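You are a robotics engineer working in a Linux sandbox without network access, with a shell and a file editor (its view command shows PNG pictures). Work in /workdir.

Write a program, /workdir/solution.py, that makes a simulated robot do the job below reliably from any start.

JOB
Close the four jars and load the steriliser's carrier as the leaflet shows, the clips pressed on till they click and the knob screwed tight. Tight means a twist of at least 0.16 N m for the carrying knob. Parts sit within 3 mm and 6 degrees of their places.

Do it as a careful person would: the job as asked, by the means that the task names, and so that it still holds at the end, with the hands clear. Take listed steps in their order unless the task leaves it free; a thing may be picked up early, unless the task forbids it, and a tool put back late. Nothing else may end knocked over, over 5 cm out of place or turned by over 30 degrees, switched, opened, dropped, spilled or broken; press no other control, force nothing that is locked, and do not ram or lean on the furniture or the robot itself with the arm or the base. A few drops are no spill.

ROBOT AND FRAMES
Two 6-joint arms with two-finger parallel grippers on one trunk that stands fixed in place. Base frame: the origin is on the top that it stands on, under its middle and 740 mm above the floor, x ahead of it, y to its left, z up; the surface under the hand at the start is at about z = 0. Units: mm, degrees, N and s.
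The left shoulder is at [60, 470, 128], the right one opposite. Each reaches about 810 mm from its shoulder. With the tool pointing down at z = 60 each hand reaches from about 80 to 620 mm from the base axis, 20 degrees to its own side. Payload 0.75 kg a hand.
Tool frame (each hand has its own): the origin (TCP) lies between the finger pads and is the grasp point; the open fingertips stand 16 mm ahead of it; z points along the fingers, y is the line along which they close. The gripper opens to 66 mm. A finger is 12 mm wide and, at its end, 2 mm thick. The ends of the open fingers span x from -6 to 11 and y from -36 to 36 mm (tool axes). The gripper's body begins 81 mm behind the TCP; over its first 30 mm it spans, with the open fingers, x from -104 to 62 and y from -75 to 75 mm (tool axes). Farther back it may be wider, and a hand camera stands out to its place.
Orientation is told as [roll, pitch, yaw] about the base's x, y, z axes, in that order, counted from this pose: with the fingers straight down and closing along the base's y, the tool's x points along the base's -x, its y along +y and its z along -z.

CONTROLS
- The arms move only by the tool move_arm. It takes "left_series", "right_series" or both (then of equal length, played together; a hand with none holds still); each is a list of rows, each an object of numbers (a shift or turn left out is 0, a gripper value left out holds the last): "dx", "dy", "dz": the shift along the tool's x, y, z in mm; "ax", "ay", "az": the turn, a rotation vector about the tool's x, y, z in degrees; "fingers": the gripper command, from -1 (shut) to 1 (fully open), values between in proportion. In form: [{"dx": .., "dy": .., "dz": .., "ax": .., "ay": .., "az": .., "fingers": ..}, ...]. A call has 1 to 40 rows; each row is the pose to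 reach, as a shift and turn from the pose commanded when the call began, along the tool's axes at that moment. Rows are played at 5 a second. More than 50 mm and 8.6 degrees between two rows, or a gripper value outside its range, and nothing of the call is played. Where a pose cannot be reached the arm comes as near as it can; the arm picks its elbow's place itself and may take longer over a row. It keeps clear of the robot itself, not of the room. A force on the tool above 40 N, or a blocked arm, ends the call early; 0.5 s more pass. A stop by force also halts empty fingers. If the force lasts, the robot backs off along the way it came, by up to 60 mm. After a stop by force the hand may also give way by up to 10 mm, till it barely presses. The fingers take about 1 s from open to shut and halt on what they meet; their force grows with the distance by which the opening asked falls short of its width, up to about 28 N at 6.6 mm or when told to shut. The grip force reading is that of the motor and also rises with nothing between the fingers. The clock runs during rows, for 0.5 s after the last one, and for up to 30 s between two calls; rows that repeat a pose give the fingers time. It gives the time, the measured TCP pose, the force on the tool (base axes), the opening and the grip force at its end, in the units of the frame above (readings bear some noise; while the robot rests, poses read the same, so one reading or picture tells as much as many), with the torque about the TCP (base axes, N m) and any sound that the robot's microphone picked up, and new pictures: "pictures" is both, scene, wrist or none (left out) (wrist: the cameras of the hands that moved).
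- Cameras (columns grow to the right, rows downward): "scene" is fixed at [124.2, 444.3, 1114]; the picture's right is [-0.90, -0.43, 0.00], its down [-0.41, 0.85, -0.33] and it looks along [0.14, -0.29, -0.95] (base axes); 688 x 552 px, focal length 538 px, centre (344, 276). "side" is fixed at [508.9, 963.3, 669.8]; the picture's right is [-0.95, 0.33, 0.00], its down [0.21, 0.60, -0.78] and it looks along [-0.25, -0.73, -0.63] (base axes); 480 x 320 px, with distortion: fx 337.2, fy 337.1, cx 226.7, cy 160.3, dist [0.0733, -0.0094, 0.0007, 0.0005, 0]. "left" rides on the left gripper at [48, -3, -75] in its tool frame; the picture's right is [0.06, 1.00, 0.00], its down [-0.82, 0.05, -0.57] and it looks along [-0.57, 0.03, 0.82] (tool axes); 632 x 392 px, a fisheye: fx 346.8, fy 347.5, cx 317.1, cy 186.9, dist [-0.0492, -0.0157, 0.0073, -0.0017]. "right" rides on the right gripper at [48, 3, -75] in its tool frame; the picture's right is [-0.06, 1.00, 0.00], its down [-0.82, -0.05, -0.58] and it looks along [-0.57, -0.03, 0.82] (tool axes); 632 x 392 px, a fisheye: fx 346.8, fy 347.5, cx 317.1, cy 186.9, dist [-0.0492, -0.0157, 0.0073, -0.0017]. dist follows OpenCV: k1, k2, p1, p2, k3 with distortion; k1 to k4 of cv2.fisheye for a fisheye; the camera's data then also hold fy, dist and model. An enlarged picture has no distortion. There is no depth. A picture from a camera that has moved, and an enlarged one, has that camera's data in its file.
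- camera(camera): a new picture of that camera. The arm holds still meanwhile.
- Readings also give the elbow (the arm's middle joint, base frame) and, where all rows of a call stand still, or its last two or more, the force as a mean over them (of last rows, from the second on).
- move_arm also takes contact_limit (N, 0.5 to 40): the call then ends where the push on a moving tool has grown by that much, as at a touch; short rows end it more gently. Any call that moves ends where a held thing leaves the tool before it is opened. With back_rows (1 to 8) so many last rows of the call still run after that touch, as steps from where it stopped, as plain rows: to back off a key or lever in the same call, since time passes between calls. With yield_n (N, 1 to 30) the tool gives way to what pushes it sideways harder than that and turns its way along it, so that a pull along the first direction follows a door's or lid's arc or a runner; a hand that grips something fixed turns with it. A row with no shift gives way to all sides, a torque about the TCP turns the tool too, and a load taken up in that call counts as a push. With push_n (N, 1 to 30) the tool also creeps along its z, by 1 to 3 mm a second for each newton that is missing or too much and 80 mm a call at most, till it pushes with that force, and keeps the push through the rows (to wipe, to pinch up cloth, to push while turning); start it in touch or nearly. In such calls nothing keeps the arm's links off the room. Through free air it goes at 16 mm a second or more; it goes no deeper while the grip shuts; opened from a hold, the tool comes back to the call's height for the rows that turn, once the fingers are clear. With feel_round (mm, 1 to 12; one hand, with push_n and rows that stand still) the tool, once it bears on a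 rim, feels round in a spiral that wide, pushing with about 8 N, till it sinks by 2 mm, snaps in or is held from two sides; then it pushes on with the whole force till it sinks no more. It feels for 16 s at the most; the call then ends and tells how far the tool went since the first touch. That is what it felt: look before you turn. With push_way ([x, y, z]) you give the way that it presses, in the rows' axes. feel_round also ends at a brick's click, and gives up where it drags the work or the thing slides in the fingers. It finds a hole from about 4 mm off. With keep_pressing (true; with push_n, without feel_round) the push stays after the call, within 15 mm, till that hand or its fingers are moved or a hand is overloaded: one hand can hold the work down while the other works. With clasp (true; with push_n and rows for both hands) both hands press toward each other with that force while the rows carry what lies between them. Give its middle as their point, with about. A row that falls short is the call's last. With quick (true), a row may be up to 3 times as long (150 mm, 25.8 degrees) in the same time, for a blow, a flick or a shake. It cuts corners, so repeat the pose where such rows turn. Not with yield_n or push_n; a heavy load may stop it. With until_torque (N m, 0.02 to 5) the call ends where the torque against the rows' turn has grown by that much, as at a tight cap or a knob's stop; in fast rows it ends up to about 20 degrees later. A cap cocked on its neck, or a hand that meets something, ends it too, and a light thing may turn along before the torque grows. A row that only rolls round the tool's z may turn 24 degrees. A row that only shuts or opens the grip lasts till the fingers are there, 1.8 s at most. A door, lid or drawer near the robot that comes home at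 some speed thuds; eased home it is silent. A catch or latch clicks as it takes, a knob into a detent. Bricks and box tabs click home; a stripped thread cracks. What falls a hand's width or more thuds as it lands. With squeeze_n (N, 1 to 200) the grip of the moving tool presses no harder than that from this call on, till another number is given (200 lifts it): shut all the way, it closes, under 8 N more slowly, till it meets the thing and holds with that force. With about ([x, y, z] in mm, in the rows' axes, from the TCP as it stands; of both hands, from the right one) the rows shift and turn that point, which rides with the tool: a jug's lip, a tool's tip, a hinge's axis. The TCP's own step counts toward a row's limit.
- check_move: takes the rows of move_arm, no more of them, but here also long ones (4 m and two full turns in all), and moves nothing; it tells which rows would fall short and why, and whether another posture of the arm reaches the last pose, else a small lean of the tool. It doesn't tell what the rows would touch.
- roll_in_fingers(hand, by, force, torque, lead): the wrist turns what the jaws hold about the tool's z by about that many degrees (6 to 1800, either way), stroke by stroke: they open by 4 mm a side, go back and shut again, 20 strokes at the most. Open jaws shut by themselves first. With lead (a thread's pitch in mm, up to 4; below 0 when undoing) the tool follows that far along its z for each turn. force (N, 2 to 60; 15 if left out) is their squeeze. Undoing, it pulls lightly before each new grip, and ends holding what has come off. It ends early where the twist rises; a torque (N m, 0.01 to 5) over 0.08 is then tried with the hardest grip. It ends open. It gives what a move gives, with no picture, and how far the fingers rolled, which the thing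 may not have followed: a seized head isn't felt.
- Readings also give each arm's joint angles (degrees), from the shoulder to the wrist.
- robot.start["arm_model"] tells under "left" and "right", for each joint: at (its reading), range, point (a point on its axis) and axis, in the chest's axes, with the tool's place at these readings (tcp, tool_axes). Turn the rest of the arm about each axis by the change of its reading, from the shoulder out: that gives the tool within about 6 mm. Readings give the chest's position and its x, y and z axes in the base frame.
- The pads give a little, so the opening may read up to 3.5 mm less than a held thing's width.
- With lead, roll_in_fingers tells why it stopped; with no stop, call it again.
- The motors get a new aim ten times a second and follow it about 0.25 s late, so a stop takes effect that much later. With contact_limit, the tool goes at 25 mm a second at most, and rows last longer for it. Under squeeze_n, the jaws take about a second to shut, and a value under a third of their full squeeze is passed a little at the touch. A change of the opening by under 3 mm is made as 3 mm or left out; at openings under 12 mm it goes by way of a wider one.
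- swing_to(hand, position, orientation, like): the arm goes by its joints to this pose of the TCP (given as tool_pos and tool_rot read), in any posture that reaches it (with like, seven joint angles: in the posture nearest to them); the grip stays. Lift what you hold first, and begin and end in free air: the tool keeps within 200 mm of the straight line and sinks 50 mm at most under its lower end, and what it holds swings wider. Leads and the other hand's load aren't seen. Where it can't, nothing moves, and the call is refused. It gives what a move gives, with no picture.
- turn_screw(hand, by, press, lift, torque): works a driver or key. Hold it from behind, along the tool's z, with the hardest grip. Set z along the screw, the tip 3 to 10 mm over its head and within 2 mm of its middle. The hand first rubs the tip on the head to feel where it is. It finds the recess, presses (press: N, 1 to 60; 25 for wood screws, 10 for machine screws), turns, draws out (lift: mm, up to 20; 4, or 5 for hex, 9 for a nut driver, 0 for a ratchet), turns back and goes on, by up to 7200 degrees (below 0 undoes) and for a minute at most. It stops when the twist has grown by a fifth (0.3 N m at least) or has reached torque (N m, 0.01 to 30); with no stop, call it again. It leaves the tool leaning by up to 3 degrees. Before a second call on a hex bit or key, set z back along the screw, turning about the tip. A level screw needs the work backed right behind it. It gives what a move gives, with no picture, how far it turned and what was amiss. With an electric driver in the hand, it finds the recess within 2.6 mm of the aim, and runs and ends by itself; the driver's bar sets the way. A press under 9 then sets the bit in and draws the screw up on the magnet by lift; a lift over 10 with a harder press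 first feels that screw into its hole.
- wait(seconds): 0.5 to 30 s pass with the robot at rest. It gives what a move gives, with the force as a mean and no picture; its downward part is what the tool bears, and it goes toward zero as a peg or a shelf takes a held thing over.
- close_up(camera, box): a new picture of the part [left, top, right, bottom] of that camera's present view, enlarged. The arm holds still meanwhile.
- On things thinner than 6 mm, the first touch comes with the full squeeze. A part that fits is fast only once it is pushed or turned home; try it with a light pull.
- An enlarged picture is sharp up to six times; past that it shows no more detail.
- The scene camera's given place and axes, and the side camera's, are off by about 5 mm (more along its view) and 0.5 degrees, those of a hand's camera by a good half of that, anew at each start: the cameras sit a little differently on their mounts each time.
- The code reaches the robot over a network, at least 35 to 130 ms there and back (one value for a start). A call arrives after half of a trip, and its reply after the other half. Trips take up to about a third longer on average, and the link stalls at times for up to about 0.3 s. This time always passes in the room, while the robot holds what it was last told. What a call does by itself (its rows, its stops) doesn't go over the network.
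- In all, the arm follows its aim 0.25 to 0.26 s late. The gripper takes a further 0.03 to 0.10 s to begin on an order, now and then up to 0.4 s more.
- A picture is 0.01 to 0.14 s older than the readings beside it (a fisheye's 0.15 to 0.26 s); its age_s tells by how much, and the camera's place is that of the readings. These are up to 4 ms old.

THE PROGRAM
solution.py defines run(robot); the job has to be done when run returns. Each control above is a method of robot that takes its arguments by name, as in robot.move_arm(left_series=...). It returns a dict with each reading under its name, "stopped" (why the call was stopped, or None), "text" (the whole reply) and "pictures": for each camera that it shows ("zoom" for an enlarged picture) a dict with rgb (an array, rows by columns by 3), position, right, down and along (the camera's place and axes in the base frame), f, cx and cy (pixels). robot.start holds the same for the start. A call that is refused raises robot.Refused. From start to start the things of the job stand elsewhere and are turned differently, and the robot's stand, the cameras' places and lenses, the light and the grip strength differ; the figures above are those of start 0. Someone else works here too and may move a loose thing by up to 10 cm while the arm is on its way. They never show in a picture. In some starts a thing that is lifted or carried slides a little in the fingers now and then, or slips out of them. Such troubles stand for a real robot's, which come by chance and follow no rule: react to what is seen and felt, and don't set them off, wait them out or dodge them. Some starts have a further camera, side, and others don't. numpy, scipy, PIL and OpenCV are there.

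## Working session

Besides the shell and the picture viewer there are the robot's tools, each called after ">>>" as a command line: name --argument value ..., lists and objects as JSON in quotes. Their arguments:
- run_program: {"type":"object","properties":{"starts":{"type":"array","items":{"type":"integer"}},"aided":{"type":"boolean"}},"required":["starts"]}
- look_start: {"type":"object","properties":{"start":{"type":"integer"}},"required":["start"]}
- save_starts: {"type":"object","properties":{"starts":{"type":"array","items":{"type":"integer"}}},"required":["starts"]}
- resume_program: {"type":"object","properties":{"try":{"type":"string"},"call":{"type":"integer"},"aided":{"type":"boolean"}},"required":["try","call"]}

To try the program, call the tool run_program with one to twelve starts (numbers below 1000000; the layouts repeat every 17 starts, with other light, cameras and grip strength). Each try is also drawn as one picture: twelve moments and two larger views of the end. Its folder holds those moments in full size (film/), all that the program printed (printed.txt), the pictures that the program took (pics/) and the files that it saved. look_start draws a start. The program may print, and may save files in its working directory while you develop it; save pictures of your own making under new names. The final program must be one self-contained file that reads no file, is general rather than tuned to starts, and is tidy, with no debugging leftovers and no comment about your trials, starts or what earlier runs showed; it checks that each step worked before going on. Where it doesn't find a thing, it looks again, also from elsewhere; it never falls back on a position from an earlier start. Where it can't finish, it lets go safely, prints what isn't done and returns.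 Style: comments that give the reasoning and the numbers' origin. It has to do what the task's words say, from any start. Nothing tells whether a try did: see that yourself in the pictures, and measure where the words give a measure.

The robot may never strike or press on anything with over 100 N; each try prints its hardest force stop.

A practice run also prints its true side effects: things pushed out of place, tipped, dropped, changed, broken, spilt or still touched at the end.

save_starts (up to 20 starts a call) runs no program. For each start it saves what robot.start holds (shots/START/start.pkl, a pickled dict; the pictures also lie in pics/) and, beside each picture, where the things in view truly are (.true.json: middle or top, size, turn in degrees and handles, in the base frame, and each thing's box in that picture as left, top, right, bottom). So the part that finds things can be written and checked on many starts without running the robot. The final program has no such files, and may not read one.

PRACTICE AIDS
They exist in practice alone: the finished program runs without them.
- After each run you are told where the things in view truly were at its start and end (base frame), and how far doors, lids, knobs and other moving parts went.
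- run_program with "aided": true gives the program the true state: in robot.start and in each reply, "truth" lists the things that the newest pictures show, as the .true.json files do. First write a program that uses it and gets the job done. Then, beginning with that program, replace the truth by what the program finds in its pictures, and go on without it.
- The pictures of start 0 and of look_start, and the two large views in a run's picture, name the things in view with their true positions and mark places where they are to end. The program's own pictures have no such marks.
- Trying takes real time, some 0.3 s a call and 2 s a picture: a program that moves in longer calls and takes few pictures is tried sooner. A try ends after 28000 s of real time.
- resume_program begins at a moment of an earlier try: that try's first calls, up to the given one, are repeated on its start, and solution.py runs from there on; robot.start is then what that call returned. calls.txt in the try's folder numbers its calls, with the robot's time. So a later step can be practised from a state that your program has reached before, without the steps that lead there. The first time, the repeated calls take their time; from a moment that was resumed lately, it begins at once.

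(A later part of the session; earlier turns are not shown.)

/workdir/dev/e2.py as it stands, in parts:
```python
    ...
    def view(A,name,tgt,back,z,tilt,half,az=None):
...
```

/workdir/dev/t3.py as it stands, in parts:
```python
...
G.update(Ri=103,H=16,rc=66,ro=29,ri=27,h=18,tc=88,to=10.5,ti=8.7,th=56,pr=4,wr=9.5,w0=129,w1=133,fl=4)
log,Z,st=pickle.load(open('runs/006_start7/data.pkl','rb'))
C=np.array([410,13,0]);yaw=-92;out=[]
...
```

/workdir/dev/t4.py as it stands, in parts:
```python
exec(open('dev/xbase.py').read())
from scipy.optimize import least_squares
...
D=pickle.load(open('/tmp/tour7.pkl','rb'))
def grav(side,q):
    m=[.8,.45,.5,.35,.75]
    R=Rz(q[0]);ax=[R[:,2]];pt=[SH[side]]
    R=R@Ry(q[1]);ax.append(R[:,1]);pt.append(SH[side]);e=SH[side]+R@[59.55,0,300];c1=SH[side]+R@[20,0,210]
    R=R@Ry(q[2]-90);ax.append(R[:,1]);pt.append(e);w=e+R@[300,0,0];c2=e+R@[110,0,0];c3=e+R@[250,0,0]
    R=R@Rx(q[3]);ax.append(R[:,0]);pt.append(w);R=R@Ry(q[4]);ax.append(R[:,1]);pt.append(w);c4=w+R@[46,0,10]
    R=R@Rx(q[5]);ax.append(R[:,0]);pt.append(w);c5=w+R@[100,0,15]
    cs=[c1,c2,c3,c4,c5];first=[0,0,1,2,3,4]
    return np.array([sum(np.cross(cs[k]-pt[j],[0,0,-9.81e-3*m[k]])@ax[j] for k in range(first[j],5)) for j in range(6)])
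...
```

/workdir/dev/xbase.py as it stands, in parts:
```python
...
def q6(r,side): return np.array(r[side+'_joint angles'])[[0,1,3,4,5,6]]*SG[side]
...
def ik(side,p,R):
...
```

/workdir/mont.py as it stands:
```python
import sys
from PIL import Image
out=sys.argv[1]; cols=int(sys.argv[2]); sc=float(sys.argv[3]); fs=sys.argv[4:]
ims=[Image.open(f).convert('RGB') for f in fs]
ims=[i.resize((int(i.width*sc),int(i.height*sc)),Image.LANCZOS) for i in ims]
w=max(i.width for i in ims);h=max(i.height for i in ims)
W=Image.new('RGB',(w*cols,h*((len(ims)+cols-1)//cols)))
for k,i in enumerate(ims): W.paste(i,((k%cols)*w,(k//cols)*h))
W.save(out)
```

View /tmp/a.png

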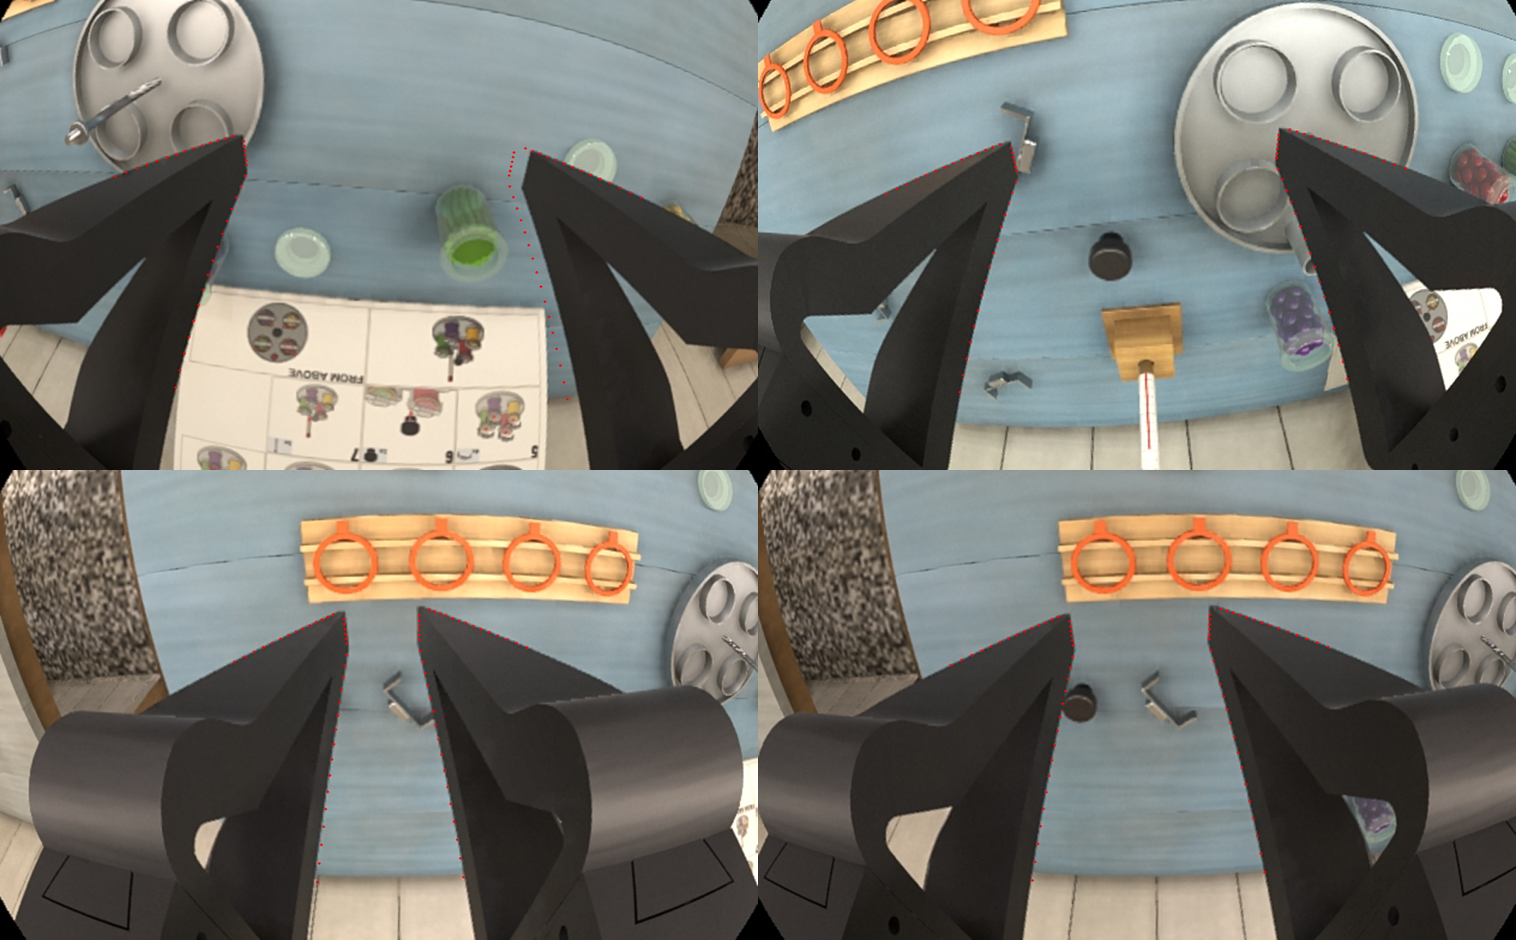

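```bash
cd /workdir
cat > dev/t7.py <<'E'
exec(open('dev/xbase.py').read())
src=open('dev/t4.py').read();exec(src[src.index('def grav'):src.index('for use')])
np.set_printoptions(suppress=True,linewidth=200,precision=2)
log,Z,st=pickle.load(open('runs/006_start7/data.pkl','rb'))
for side in('left','right'):
    L=[l for l in log if l['side']==side];qc=np.array([ik(side,l['p'],l['R']) for l in L]);q=np.array([q6(l['r'],side) for l in L]);G=np.array([grav(side,x) for x in q])
    e=(qc-q)[1:];d=np.diff(qc,axis=0);G=G[1:]
    for j in range(6):
        m=np.abs(d[:,j])>2;A=np.c_[np.ones(m.sum()),np.sign(d[m,j]),G[m,j]-G[m,j].mean(),np.sign(d[m,j])*(np.abs(G[m,j])-np.abs(G[m,j]).mean())];x=np.linalg.lstsq(A,e[m,j],rcond=None)[0]
        print(side,j,x,'meanG',G[m,j].mean().round(2),'res',(e[m,j]-A@x).std().round(3))
E
python3 dev/t7.py
```

```text
left 0 [0.   0.14 0.   0.  ] meanG 0.0 res 0.143
left 1 [-0.95  0.71 -0.02  0.1 ] meanG 8.36 res 0.248
left 2 [-0.78  0.51  0.41  0.45] meanG 5.1 res 0.47
left 3 [-0.01  0.19 -0.52 -0.23] meanG -0.03 res 0.148
left 4 [0.2  0.23 0.25 0.52] meanG 0.25 res 0.288
left 5 [-0.07  0.19 -0.89 -0.58] meanG 0.0 res 0.191
right 0 [-0.04  0.09  0.    0.  ] meanG 0.0 res 0.211
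right 1 [-0.92  0.74 -0.18 -0.04] meanG 8.65 res 0.191
right 2 [-0.53  0.2   0.49  0.35] meanG 5.05 res 0.412
right 3 [-0.04  0.1  -0.96 -0.36] meanG 0.04 res 0.075
right 4 [ 0.03  0.01 -0.64  0.4 ] meanG 0.21 res 0.227
right 5 [ 0.03  0.19 -0.11  0.61] meanG -0.0 res 0.237
```

```bash
cd /workdir; ls; ls dev runs shots; cat dev/xbase.py
```

```text
dev
mont.py
pics
runs
shots
solution.py
start0
dev:
e1.py
e2.py
e3.py
t1.py
t2.py
t3.py
t4.py
t5.py
t6.py
t7.py
xbase.py
xedge.py

runs:
002_start4
003_start22
003_start5
004_start4
005_start4
006_start3
006_start7

shots:
0
1
10
11
12
13
14
15
16
2
3
4
5
6
7
8
9
import numpy as np, pickle, time
from scipy.spatial.transform import Rotation as Rot
from PIL import Image
DOWN=np.diag([-1.,1,-1])
def rpy2R(r): return Rot.from_euler('xyz',r,degrees=True).as_matrix()@DOWN
def R2rpy(R): return Rot.from_matrix(R@DOWN).as_euler('xyz',degrees=True)
def rv(v): return Rot.from_rotvec(np.radians(v)).as_matrix()
def logR(R): return np.degrees(Rot.from_matrix(R).as_rotvec())
class XArm:
    def __init__(s,robot,side,log):
        s.robot=robot;s.side=side;s.log=log;s.r=robot.start
        s.p=np.array(s.r[side+'_tool_pos']);s.R=rpy2R(s.r[side+'_tool_rot'])
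    def meas(s): return np.array(s.r[s.side+'_tool_pos']),rpy2R(s.r[s.side+'_tool_rot'])
    def rows(s,p,R,step=35,astep=7,hold=0,fingers=None):
        d=s.R.T@(np.array(p)-s.p);a=logR(s.R.T@R)
        n=int(max(1,np.ceil(np.linalg.norm(d)/step),np.ceil(np.linalg.norm(a)/astep)))
        rows=[dict(zip(('dx','dy','dz','ax','ay','az'),map(float,np.r_[d,a]*min(1,(i+1)/n)))) for i in range(n+hold)]
        if fingers is not None:
            for r in rows: r['fingers']=fingers
        return rows
    def move(s,p,R=None,step=35,astep=7,hold=0,fingers=None,**k):
        if R is None: R=s.R
        s.r=s.robot.move_arm(**{s.side+'_series':s.rows(p,R,step,astep,hold,fingers)},**k)
        s.p=np.array(p,float);s.R=R
        s.rec('move')
        return s.r
    def swing(s,p,R,**k):
        s.r=s.robot.swing_to(hand=s.side,position=[float(x) for x in p],orientation=[float(x) for x in R2rpy(R)],**k)
        s.p=np.array(p,float);s.R=R
        s.rec('swing')
        return s.r
    def rec(s,what):
        s.log.append(dict(what=what,side=s.side,p=s.p.copy(),R=s.R.copy(),r=s.r))
    def err(s):
        p,R=s.meas()
        return np.round(p-s.p,1),np.round(logR(R@s.R.T),1)
def Rx(a): return rv([a,0,0])
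def Ry(a): return rv([0,a,0])
def Rz(a): return rv([0,0,a])
LINK=np.array([[0,0,1.],[0,1,0],[-1,0,0]])
SH={'left':np.array([60,470,128.]),'right':np.array([60,-470,128.])}
SG={'left':np.array([-1,1,1,-1,1,-1.]),'right':np.ones(6)}
def q6(r,side): return np.array(r[side+'_joint angles'])[[0,1,3,4,5,6]]*SG[side]
def fk(side,q):
    R=Rz(q[0])@Ry(q[1]);p=SH[side]+R@[59.55,0,300]
    R=R@Ry(q[2]-90);p=p+R@[300,0,0]
    R=R@Rx(q[3])@Ry(q[4])@Rx(q[5])
    return p+R@[200,0,0],R@LINK
def ik(side,p,R):
    w=np.array(p)-200*R[:,2]-SH[side]
    az=np.degrees(np.arctan2(w[1],w[0]));r=np.hypot(w[0],w[1]);d=np.hypot(r,w[2])
    L=np.hypot(59.55,300);off=np.degrees(np.arctan2(59.55,300))
    c=(d*d-L*L-300**2)/(2*L*300)
    if abs(c)>1: return None
    e=np.degrees(np.arccos(c))
    q2=np.degrees(np.arctan2(r,w[2])-np.arctan2(300*np.sin(np.radians(e)),L+300*c))-off
    q3=e+off
    M=(Rz(az)@Ry(q2+q3-90)).T@R@LINK.T
    a,b,c=Rot.from_matrix(M).as_euler('XYX',degrees=True)
    return np.array([az,q2,q3,a,b,c])
def toolR(az,tilt,flip=False):
    "fingers lean by tilt toward azimuth az; camera behind/below unless flip"
    return Rz(az)@Ry(-tilt)@DOWN@(Rz(180) if flip else np.eye(3))
CAMP={'left':np.array([48,-3,-75.]),'right':np.array([48,3,-75.])}
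class Cam:
    def __init__(s,d):
        s.rgb=d.get('rgb');s.p=np.array(d['position'],float)
        R=np.array([d['right'],d['down'],d['along']],float).T
        u,_,v=np.linalg.svd(R);s.R=u@v
        s.f=np.array([d['f'],d.get('fy',d['f'])]);s.c=np.array([d['cx'],d['cy']]);s.model=d.get('model');s.k=d.get('dist')
    def pix(s,X):
        X=np.asarray(X,float)
        if s.model=='fisheye':
            r=np.hypot(X[...,0],X[...,1])+1e-12;t=np.arctan2(r,X[...,2]);t2=t*t;k=s.k
            return X[...,:2]*(t*(1+t2*(k[0]+t2*(k[1]+t2*(k[2]+t2*k[3]))))/r)[...,None]*s.f+s.c
        return X[...,:2]/np.maximum(X[...,2:],1e-3)*s.f+s.c
    def proj(s,P): return s.pix((np.asarray(P,float)-s.p)@s.R)
    def ray(s,uv):
        x=(np.asarray(uv,float)-s.c)/s.f
        if s.model=='fisheye':
            d=np.hypot(x[...,0],x[...,1])+1e-12;t=d.copy();k=s.k
            for _ in range(12):
                t2=t*t;t=d/(1+t2*(k[0]+t2*(k[1]+t2*(k[2]+t2*k[3]))))
            v=np.concatenate([x*(np.sin(t)/d)[...,None],np.cos(t)[...,None]],-1)
        else:
            v=np.concatenate([x,np.ones_like(x[...,:1])],-1);v/=np.linalg.norm(v,axis=-1,keepdims=True)
        return v@s.R.T
    def onz(s,uv,z):
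        v=s.ray(uv);return s.p+v*((z-s.p[2])/v[...,2:])
def loadcam(path):
    import json
    d=json.load(open(path+'.json'));d['rgb']=np.array(Image.open(path+'.png').convert('RGB'));return Cam(d)
def move_q(A,q1,hold=1,**k):
    q0=ik(A.side,A.p,A.R)
    n=2
    while True:
        ps=[fk(A.side,q0+(q1-q0)*i/n) for i in range(n+1)]
        if all(np.linalg.norm(a[0]-b[0])<40 and np.linalg.norm(logR(a[1].T@b[1]))<7.5 for a,b in zip(ps,ps[1:])): break
        n+=1
    ps=ps[1:]
    while ps:
        part,ps=ps[:20],ps[20:]
        if not ps: part=part+[part[-1]]*hold
        rows=[dict(zip(('dx','dy','dz','ax','ay','az'),map(float,np.r_[A.R.T@(p-A.p),logR(A.R.T@R)]))) for p,R in part]
        A.r=A.robot.move_arm(**{A.side+'_series':rows},**({} if ps else k))
        A.p,A.R=part[-1]
    A.rec('q')
```

View /workdir/start0/pics/000_scene.png

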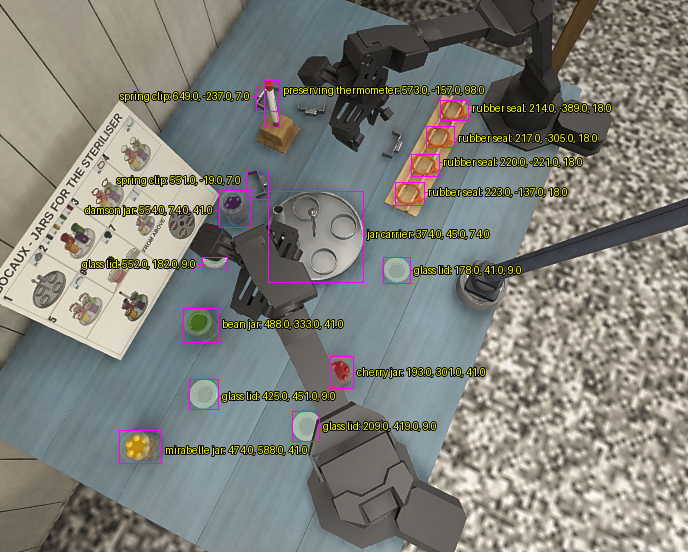

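```bash
cd /workdir; ls runs/002_start4 runs/005_start4 runs/006_start7 | head -100; cat dev/xedge.py; cat dev/t2.py; cat dev/t4.py
```

```text
runs/002_start4:
calls.txt
film
film.png
pics
printed.txt
solution.py
z_a.png
z_b.png
z_c.png
z_car.png
z_clips.png
z_d.png
z_e.png
z_f.png
z_g.png
z_h.png
z_jars.png
z_knob.png
z_lid.png
z_rack.png
z_therm.png

runs/005_start4:
calls.txt
data.pkl
film
film.png
out.txt
pics
printed.txt
solution.py
z_carr.png
z_carrier.png
z_clip.png
z_g0.png
z_g1.png
z_g2.png
z_g3.png
z_jar.png
z_jar2.png
z_knob.png
z_lid.png
z_post.png
z_seal.png
z_therm.png

runs/006_start7:
calls.txt
data.pkl
film
film.png
out.txt
pics
printed.txt
solution.py
import cv2
from scipy.optimize import least_squares
def circ(c,r,n=40,a0=0,a1=360):
    a=np.radians(np.linspace(a0,a1,n,endpoint=False)+(a1-a0)/n/2)
    u=np.c_[np.cos(a),np.sin(a),0*a];return np.asarray(c,float)+r*u,np.c_[-u[:,1],u[:,0],0*a],u
def seg(a,b,n=8):
    a=np.asarray(a,float);b=np.asarray(b,float);t=(np.arange(n)+.5)[:,None]/n
    return a+(b-a)*t,np.tile((b-a)/np.linalg.norm(b-a),(n,1))
def sil(c,r,z0,z1,eye,n=8):
    d=np.asarray(eye[:2])-c[:2];D=np.linalg.norm(d);b=np.arctan2(d[1],d[0]);w=np.arccos(min(1,r/D))
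    o=[seg([c[0]+r*np.cos(b+s*w),c[1]+r*np.sin(b+s*w),z0],[c[0]+r*np.cos(b+s*w),c[1]+r*np.sin(b+s*w),z1],n) for s in(1,-1)]
    return np.vstack([o[0][0],o[1][0]]),np.vstack([o[0][1],o[1][1]])
def search(img,uv,nrm,reach,sig):
    s=np.arange(-reach-1,reach+1.01,.5);t=np.c_[-nrm[:,1],nrm[:,0]]
    pr=0
    for k in(-1,0,1):
        m=((uv+k*t)[:,None,:]+s[None,:,None]*nrm[:,None,:]).astype(np.float32)
        pr=pr+cv2.remap(img,m[...,0],m[...,1],cv2.INTER_CUBIC,borderMode=cv2.BORDER_REPLICATE)/3
    g=np.linalg.norm(pr[:,2:]-pr[:,:-2],axis=2);s=s[1:-1]
    pk=(g[:,1:-1]>=g[:,2:])&(g[:,1:-1]>g[:,:-2])
    sc=np.where(pk,np.sqrt(g[:,1:-1]),0)*np.exp(-.5*(s[1:-1]/sig)**2)
    i=sc.argmax(1)+1;j=np.arange(len(i));a,b,c=g[j,i-1],g[j,i],g[j,i+1]
    off=s[i]+.25*(a-c)/np.minimum(a-2*b+c,-1e-6)
    return off,b*(sc.max(1)>0)
def fmask(cam):
    g=cv2.GaussianBlur(cam.rgb,(0,0),1).astype(int);m=((g.max(2)<75)&(g.max(2)-g.min(2)<18)).astype(np.uint8)
    m=cv2.morphologyEx(m,cv2.MORPH_OPEN,np.ones((9,9)))
    return cv2.dilate(m,np.ones((13,13)))>0
def draw(cam,P,f=None,sc=1,col=(255,0,0),im=None):
    if im is None: im=cv2.resize(cam.rgb,None,fx=sc,fy=sc,interpolation=cv2.INTER_CUBIC)
    for u in cam.proj(P):
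        if np.all(np.abs(u)<5000): cv2.circle(im,(int((u[0]+.5)*sc*8-4),int((u[1]+.5)*sc*8-4)),8,col,-1,cv2.LINE_AA,3)
    if f: Image.fromarray(im).save(f)
    return im
exec(open('dev/xbase.py').read());exec(open('dev/xedge.py').read())
G=dict(Ro=107,Ri=103,H=16,rc=66,ro=29,ri=26.5,h=16,tc=88,to=10.5,ti=8.5,th=56,pr=4.5,wr=10,w0=131,w1=135,fl=4)
def model(G,eye,fine=True):
    P=[];T=[]
    def add(p,t,m=None):
        P.append(p);T.append(t);V.append(np.ones(len(p),bool) if m is None else m)
    V=[]
    add(*circ([0,0,G['H']],G['Ro'],90)[:2]);add(*circ([0,0,G['H']],G['Ri'],90)[:2])
    p,t,u=circ([0,0,0],G['Ro'],90);d=eye-p;add(p,t,(d*u).sum(1)/np.linalg.norm(d,axis=1)>.3)
    for a in(45,135,225,315):
        c=Rz(a)@[G['rc'],0,G['h']]
        add(*circ(c,G['ro'],30)[:2]);add(*circ(c,G['ri'],30)[:2])
        p,t,u=circ([c[0],c[1],G['fl']],G['ri'],30);d=eye-p;add(p,t,((d*u).sum(1)/np.linalg.norm(d,axis=1)<-.3)&(d[:,2]/np.linalg.norm(d,axis=1)>.4))
    c=np.array([0,G['tc'],G['th']]);add(*circ(c,G['to'],20)[:2]);add(*circ(c,G['ti'],20)[:2]);add(*sil(c,G['to'],25,G['th'],eye,6))
    add(*sil(np.zeros(3),G['pr'],30,115,eye,10))
    p,t,u=circ([0,0,G['w1']],G['wr'],20);d=eye-p;add(p,t,(d*u).sum(1)<0)
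    p,t,u=circ([0,0,G['w0']],G['wr'],20);d=eye-p;add(p,t,(d*u).sum(1)>0)
    return np.vstack(P),np.vstack(T),np.concatenate(V)
def posed(c0,x):
    import copy
    c=copy.copy(c0);c.R=rv(x[3:])@c0.R;c.p=c0.p+x[:3];return c
def local(d,C,yaw):
    c=Cam(d);c.p=Rz(-yaw)@(c.p-C);c.R=Rz(-yaw)@c.R;c.img=c.rgb.astype(np.float32);c.mask=fmask(c);return c
def assoc(c,G,reach,sig):
    P,T,V=model(G,c.p);uv=c.proj(P);t=c.proj(P+.1*T)-uv;t/=np.linalg.norm(t,axis=1,keepdims=True);n=np.c_[t[:,1],-t[:,0]]
    h,w=c.mask.shape;V&=(uv[:,0]>4)&(uv[:,0]<w-5)&(uv[:,1]>4)&(uv[:,1]<h-5);V[V]=~c.mask[uv[V,1].astype(int),uv[V,0].astype(int)]
    off,g=search(c.img,uv,n,reach,sig);V&=g>4
    return P,V,uv+off[:,None]*n,n,np.minimum(g,25)**.5/5
def coarse(c,G,rad=60):
    P,T,V=model(G,c.p);uv=c.proj(P[V]);t=c.proj(P[V]+.1*T[V])-uv;t/=np.linalg.norm(t,axis=1,keepdims=True)
    b=cv2.GaussianBlur(c.img,(0,0),1.2);gx=cv2.Sobel(b,cv2.CV_32F,1,0)/8;gy=cv2.Sobel(b,cv2.CV_32F,0,1)/8
    A=(gx*gx-gy*gy).sum(2);B=2*(gx*gy).sum(2);M=np.hypot(A,B)+30;A=cv2.GaussianBlur(A/M*~c.mask,(0,0),2);B=cv2.GaussianBlur(B/M*~c.mask,(0,0),2)
    pad=rad+400;A=np.pad(A,pad);B=np.pad(B,pad);S=0
    for u,tt in zip(uv,t):
        x,y=int(u[0]+pad),int(u[1]+pad)
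        if min(x,y)<rad or y+rad+1>A.shape[0] or x+rad+1>A.shape[1]: continue
        S=S+(tt[1]**2-tt[0]**2)*A[y-rad:y+rad+1,x-rad:x+rad+1]-2*tt[0]*tt[1]*B[y-rad:y+rad+1,x-rad:x+rad+1]
    j,i=np.unravel_index(S.argmax(),S.shape);u0=c.proj([0,0,15]);a=c.ray(u0);b=c.ray(u0+[i-rad,j-rad])
    return posed(c,np.r_[0,0,0,np.degrees(np.cross(b,a))])
def fitpose(c,G,sigs=(5,4,3,2,1.5,1,1)):
    for sig in sigs:
        P,V,q,n,w=assoc(c,G,max(3,int(2.5*sig)),sig)
        f=lambda x:np.r_[((posed(c,x).proj(P[V])-q[V])*n[V]).sum(1)*w[V],x*.05]
        r=least_squares(f,np.zeros(6),loss='cauchy',f_scale=sig/2);c=posed(c,r.x)
    c.q=(np.abs(r.fun[:-6])<.5).mean();return c
if __name__=='__main__':
    log,Z,st=pickle.load(open('runs/006_start7/data.pkl','rb'))
    cams=[local(Z['carrier'],np.array([410,13,0]),-92)]+[local(l['r']['pictures'][l['side']],np.array([410,13,0]),-92) for l in log if l['r'].get('pictures')]
    _,Z=pickle.load(open('runs/005_start4/data.pkl','rb'))
    cams+=[local(Z[k],np.array([372,97,0]),-96) for k in('carrier','carr','carr_w','seal','post')]
    cams=[fitpose(coarse(c,G,100 if c.model is None else 60),G) for c in cams]
    keys=[k for k in G if k!='Ro']
    for it in range(6):
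        good=[c for c in cams if c.q>np.percentile([c.q for c in cams],20)];A=[assoc(c,G,4,1.5) for c in good]
        Hs=0;bs=0
        for c,(P,V,q,n,w) in zip(good,A):
            def f(x):
                g=dict(G);g.update({k:G[k]+d for k,d in zip(keys,x[6:])});cc=posed(c,x[:6])
                return ((cc.proj(model(g,c.p)[0][V])-q[V])*n[V]).sum(1)*w[V]
            N=6+len(keys);r0=f(np.zeros(N));J=np.array([(f(np.eye(N)[i]*.01)-r0)/.01 for i in range(N)]).T
            W=1/(1+(r0/.7)**2);H=J.T@(J*W[:,None]);b=J.T@(r0*W);K=H[6:,:6]@np.linalg.inv(H[:6,:6]+1e-3*np.eye(6))
            Hs=Hs+H[6:,6:]-K@H[:6,6:];bs=bs+b[6:]-K@b[:6]
        d=-np.linalg.solve(Hs+np.eye(len(keys)),bs)*1.5
        G.update({k:G[k]+x for k,x in zip(keys,d)});cams=[fitpose(c,G,(2,1.5,1)) for c in cams]
        print({k:round(float(v),1) for k,v in G.items()},np.mean([c.q for c in cams]))
    print(np.round([c.q for c in cams],2))
    for i,c in enumerate([cams[0],cams[3],cams[26]]+cams[-4:-1]):
        P,T,V=model(G,c.p);draw(c,P[V],f'/tmp/o{i}.png',1.5)
exec(open('dev/xbase.py').read())
from scipy.optimize import least_squares
np.set_printoptions(suppress=True,linewidth=200,precision=2)
D=pickle.load(open('/tmp/tour7.pkl','rb'))
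def grav(side,q):
    m=[.8,.45,.5,.35,.75]
    R=Rz(q[0]);ax=[R[:,2]];pt=[SH[side]]
    R=R@Ry(q[1]);ax.append(R[:,1]);pt.append(SH[side]);e=SH[side]+R@[59.55,0,300];c1=SH[side]+R@[20,0,210]
    R=R@Ry(q[2]-90);ax.append(R[:,1]);pt.append(e);w=e+R@[300,0,0];c2=e+R@[110,0,0];c3=e+R@[250,0,0]
    R=R@Rx(q[3]);ax.append(R[:,0]);pt.append(w);R=R@Ry(q[4]);ax.append(R[:,1]);pt.append(w);c4=w+R@[46,0,10]
    R=R@Rx(q[5]);ax.append(R[:,0]);pt.append(w);c5=w+R@[100,0,15]
    cs=[c1,c2,c3,c4,c5];first=[0,0,1,2,3,4]
    return np.array([sum(np.cross(cs[k]-pt[j],[0,0,-9.81e-3*m[k]])@ax[j] for k in range(first[j],5)) for j in range(6)])
for use in (['off','cam'],['off','cam','g'],['off','cam','g','base'],['off','cam','g','base','len']):
  for side in('left','right'):
    d=[o for o in D if o['side']==side]
    Tc=[(rpy2R(o['r'][side+'_tool_rot']).T@(o['cam'][0]-o['r'][side+'_tool_pos']),rpy2R(o['r'][side+'_tool_rot']).T@o['cam'][1]) for o in d]
    pc=np.mean([t[0] for t in Tc],0);Rc=Tc[0][1];Gv=[grav(side,o['q']) for o in d]
    def f(x,full=False):
        r=[]
        for o,g in zip(d,Gv):
            p,R=fk(side,o['q']+x[:6]+x[12:18]*g*('g' in use))
            if 'base' in use: p=rv(x[21:24])@(p-SH[side])+SH[side]+x[18:21];R=rv(x[21:24])@R
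            P=p+R@(pc+x[6:9]);RR=R@rv(x[9:12])@Rc
            C=np.array([410,13,20]);Dm=o['R']@RR.T
            r.append(np.r_[o['p']+Dm@(C-P)-C,logR(Dm)*2])
        r=np.array(r)
        return r if full else np.r_[r.ravel(),x[:6]/8,x[6:9]/(3 if 'len' not in use else 10),x[9:12]/.5,x[12:18]/3,x[18:21]/5,x[21:24]/1]
    s=least_squares(f,np.zeros(24),loss='soft_l1');r=f(s.x,True);x=s.x
    print(use,side,'rms',np.sqrt((r**2).mean(0))/[1,1,1,2,2,2],'\n   off',x[:6],'cam',x[6:12],'g',x[12:18],'base',x[18:])
print(np.std(Gv,0),np.mean(Gv,0))
```

```bash
cd /workdir; python3 mont.py /tmp/m.png 3 0.9 runs/002_start4/z_a.png runs/002_start4/z_b.png runs/002_start4/z_c.png runs/002_start4/z_d.png runs/002_start4/z_e.png runs/002_start4/z_f.png runs/002_start4/z_g.png runs/002_start4/z_h.png; python3 mont.py /tmp/m2.png 4 0.7 runs/005_start4/z_jar.png runs/005_start4/z_jar2.png runs/005_start4/z_post.png runs/005_start4/z_carr.png runs/005_start4/z_lid.png runs/005_start4/z_knob.png runs/005_start4/z_clip.png runs/005_start4/z_seal.png runs/005_start4/z_therm.png runs/005_start4/z_g0.png runs/005_start4/z_g1.png runs/005_start4/z_g2.png
```

```text
(no output)
```

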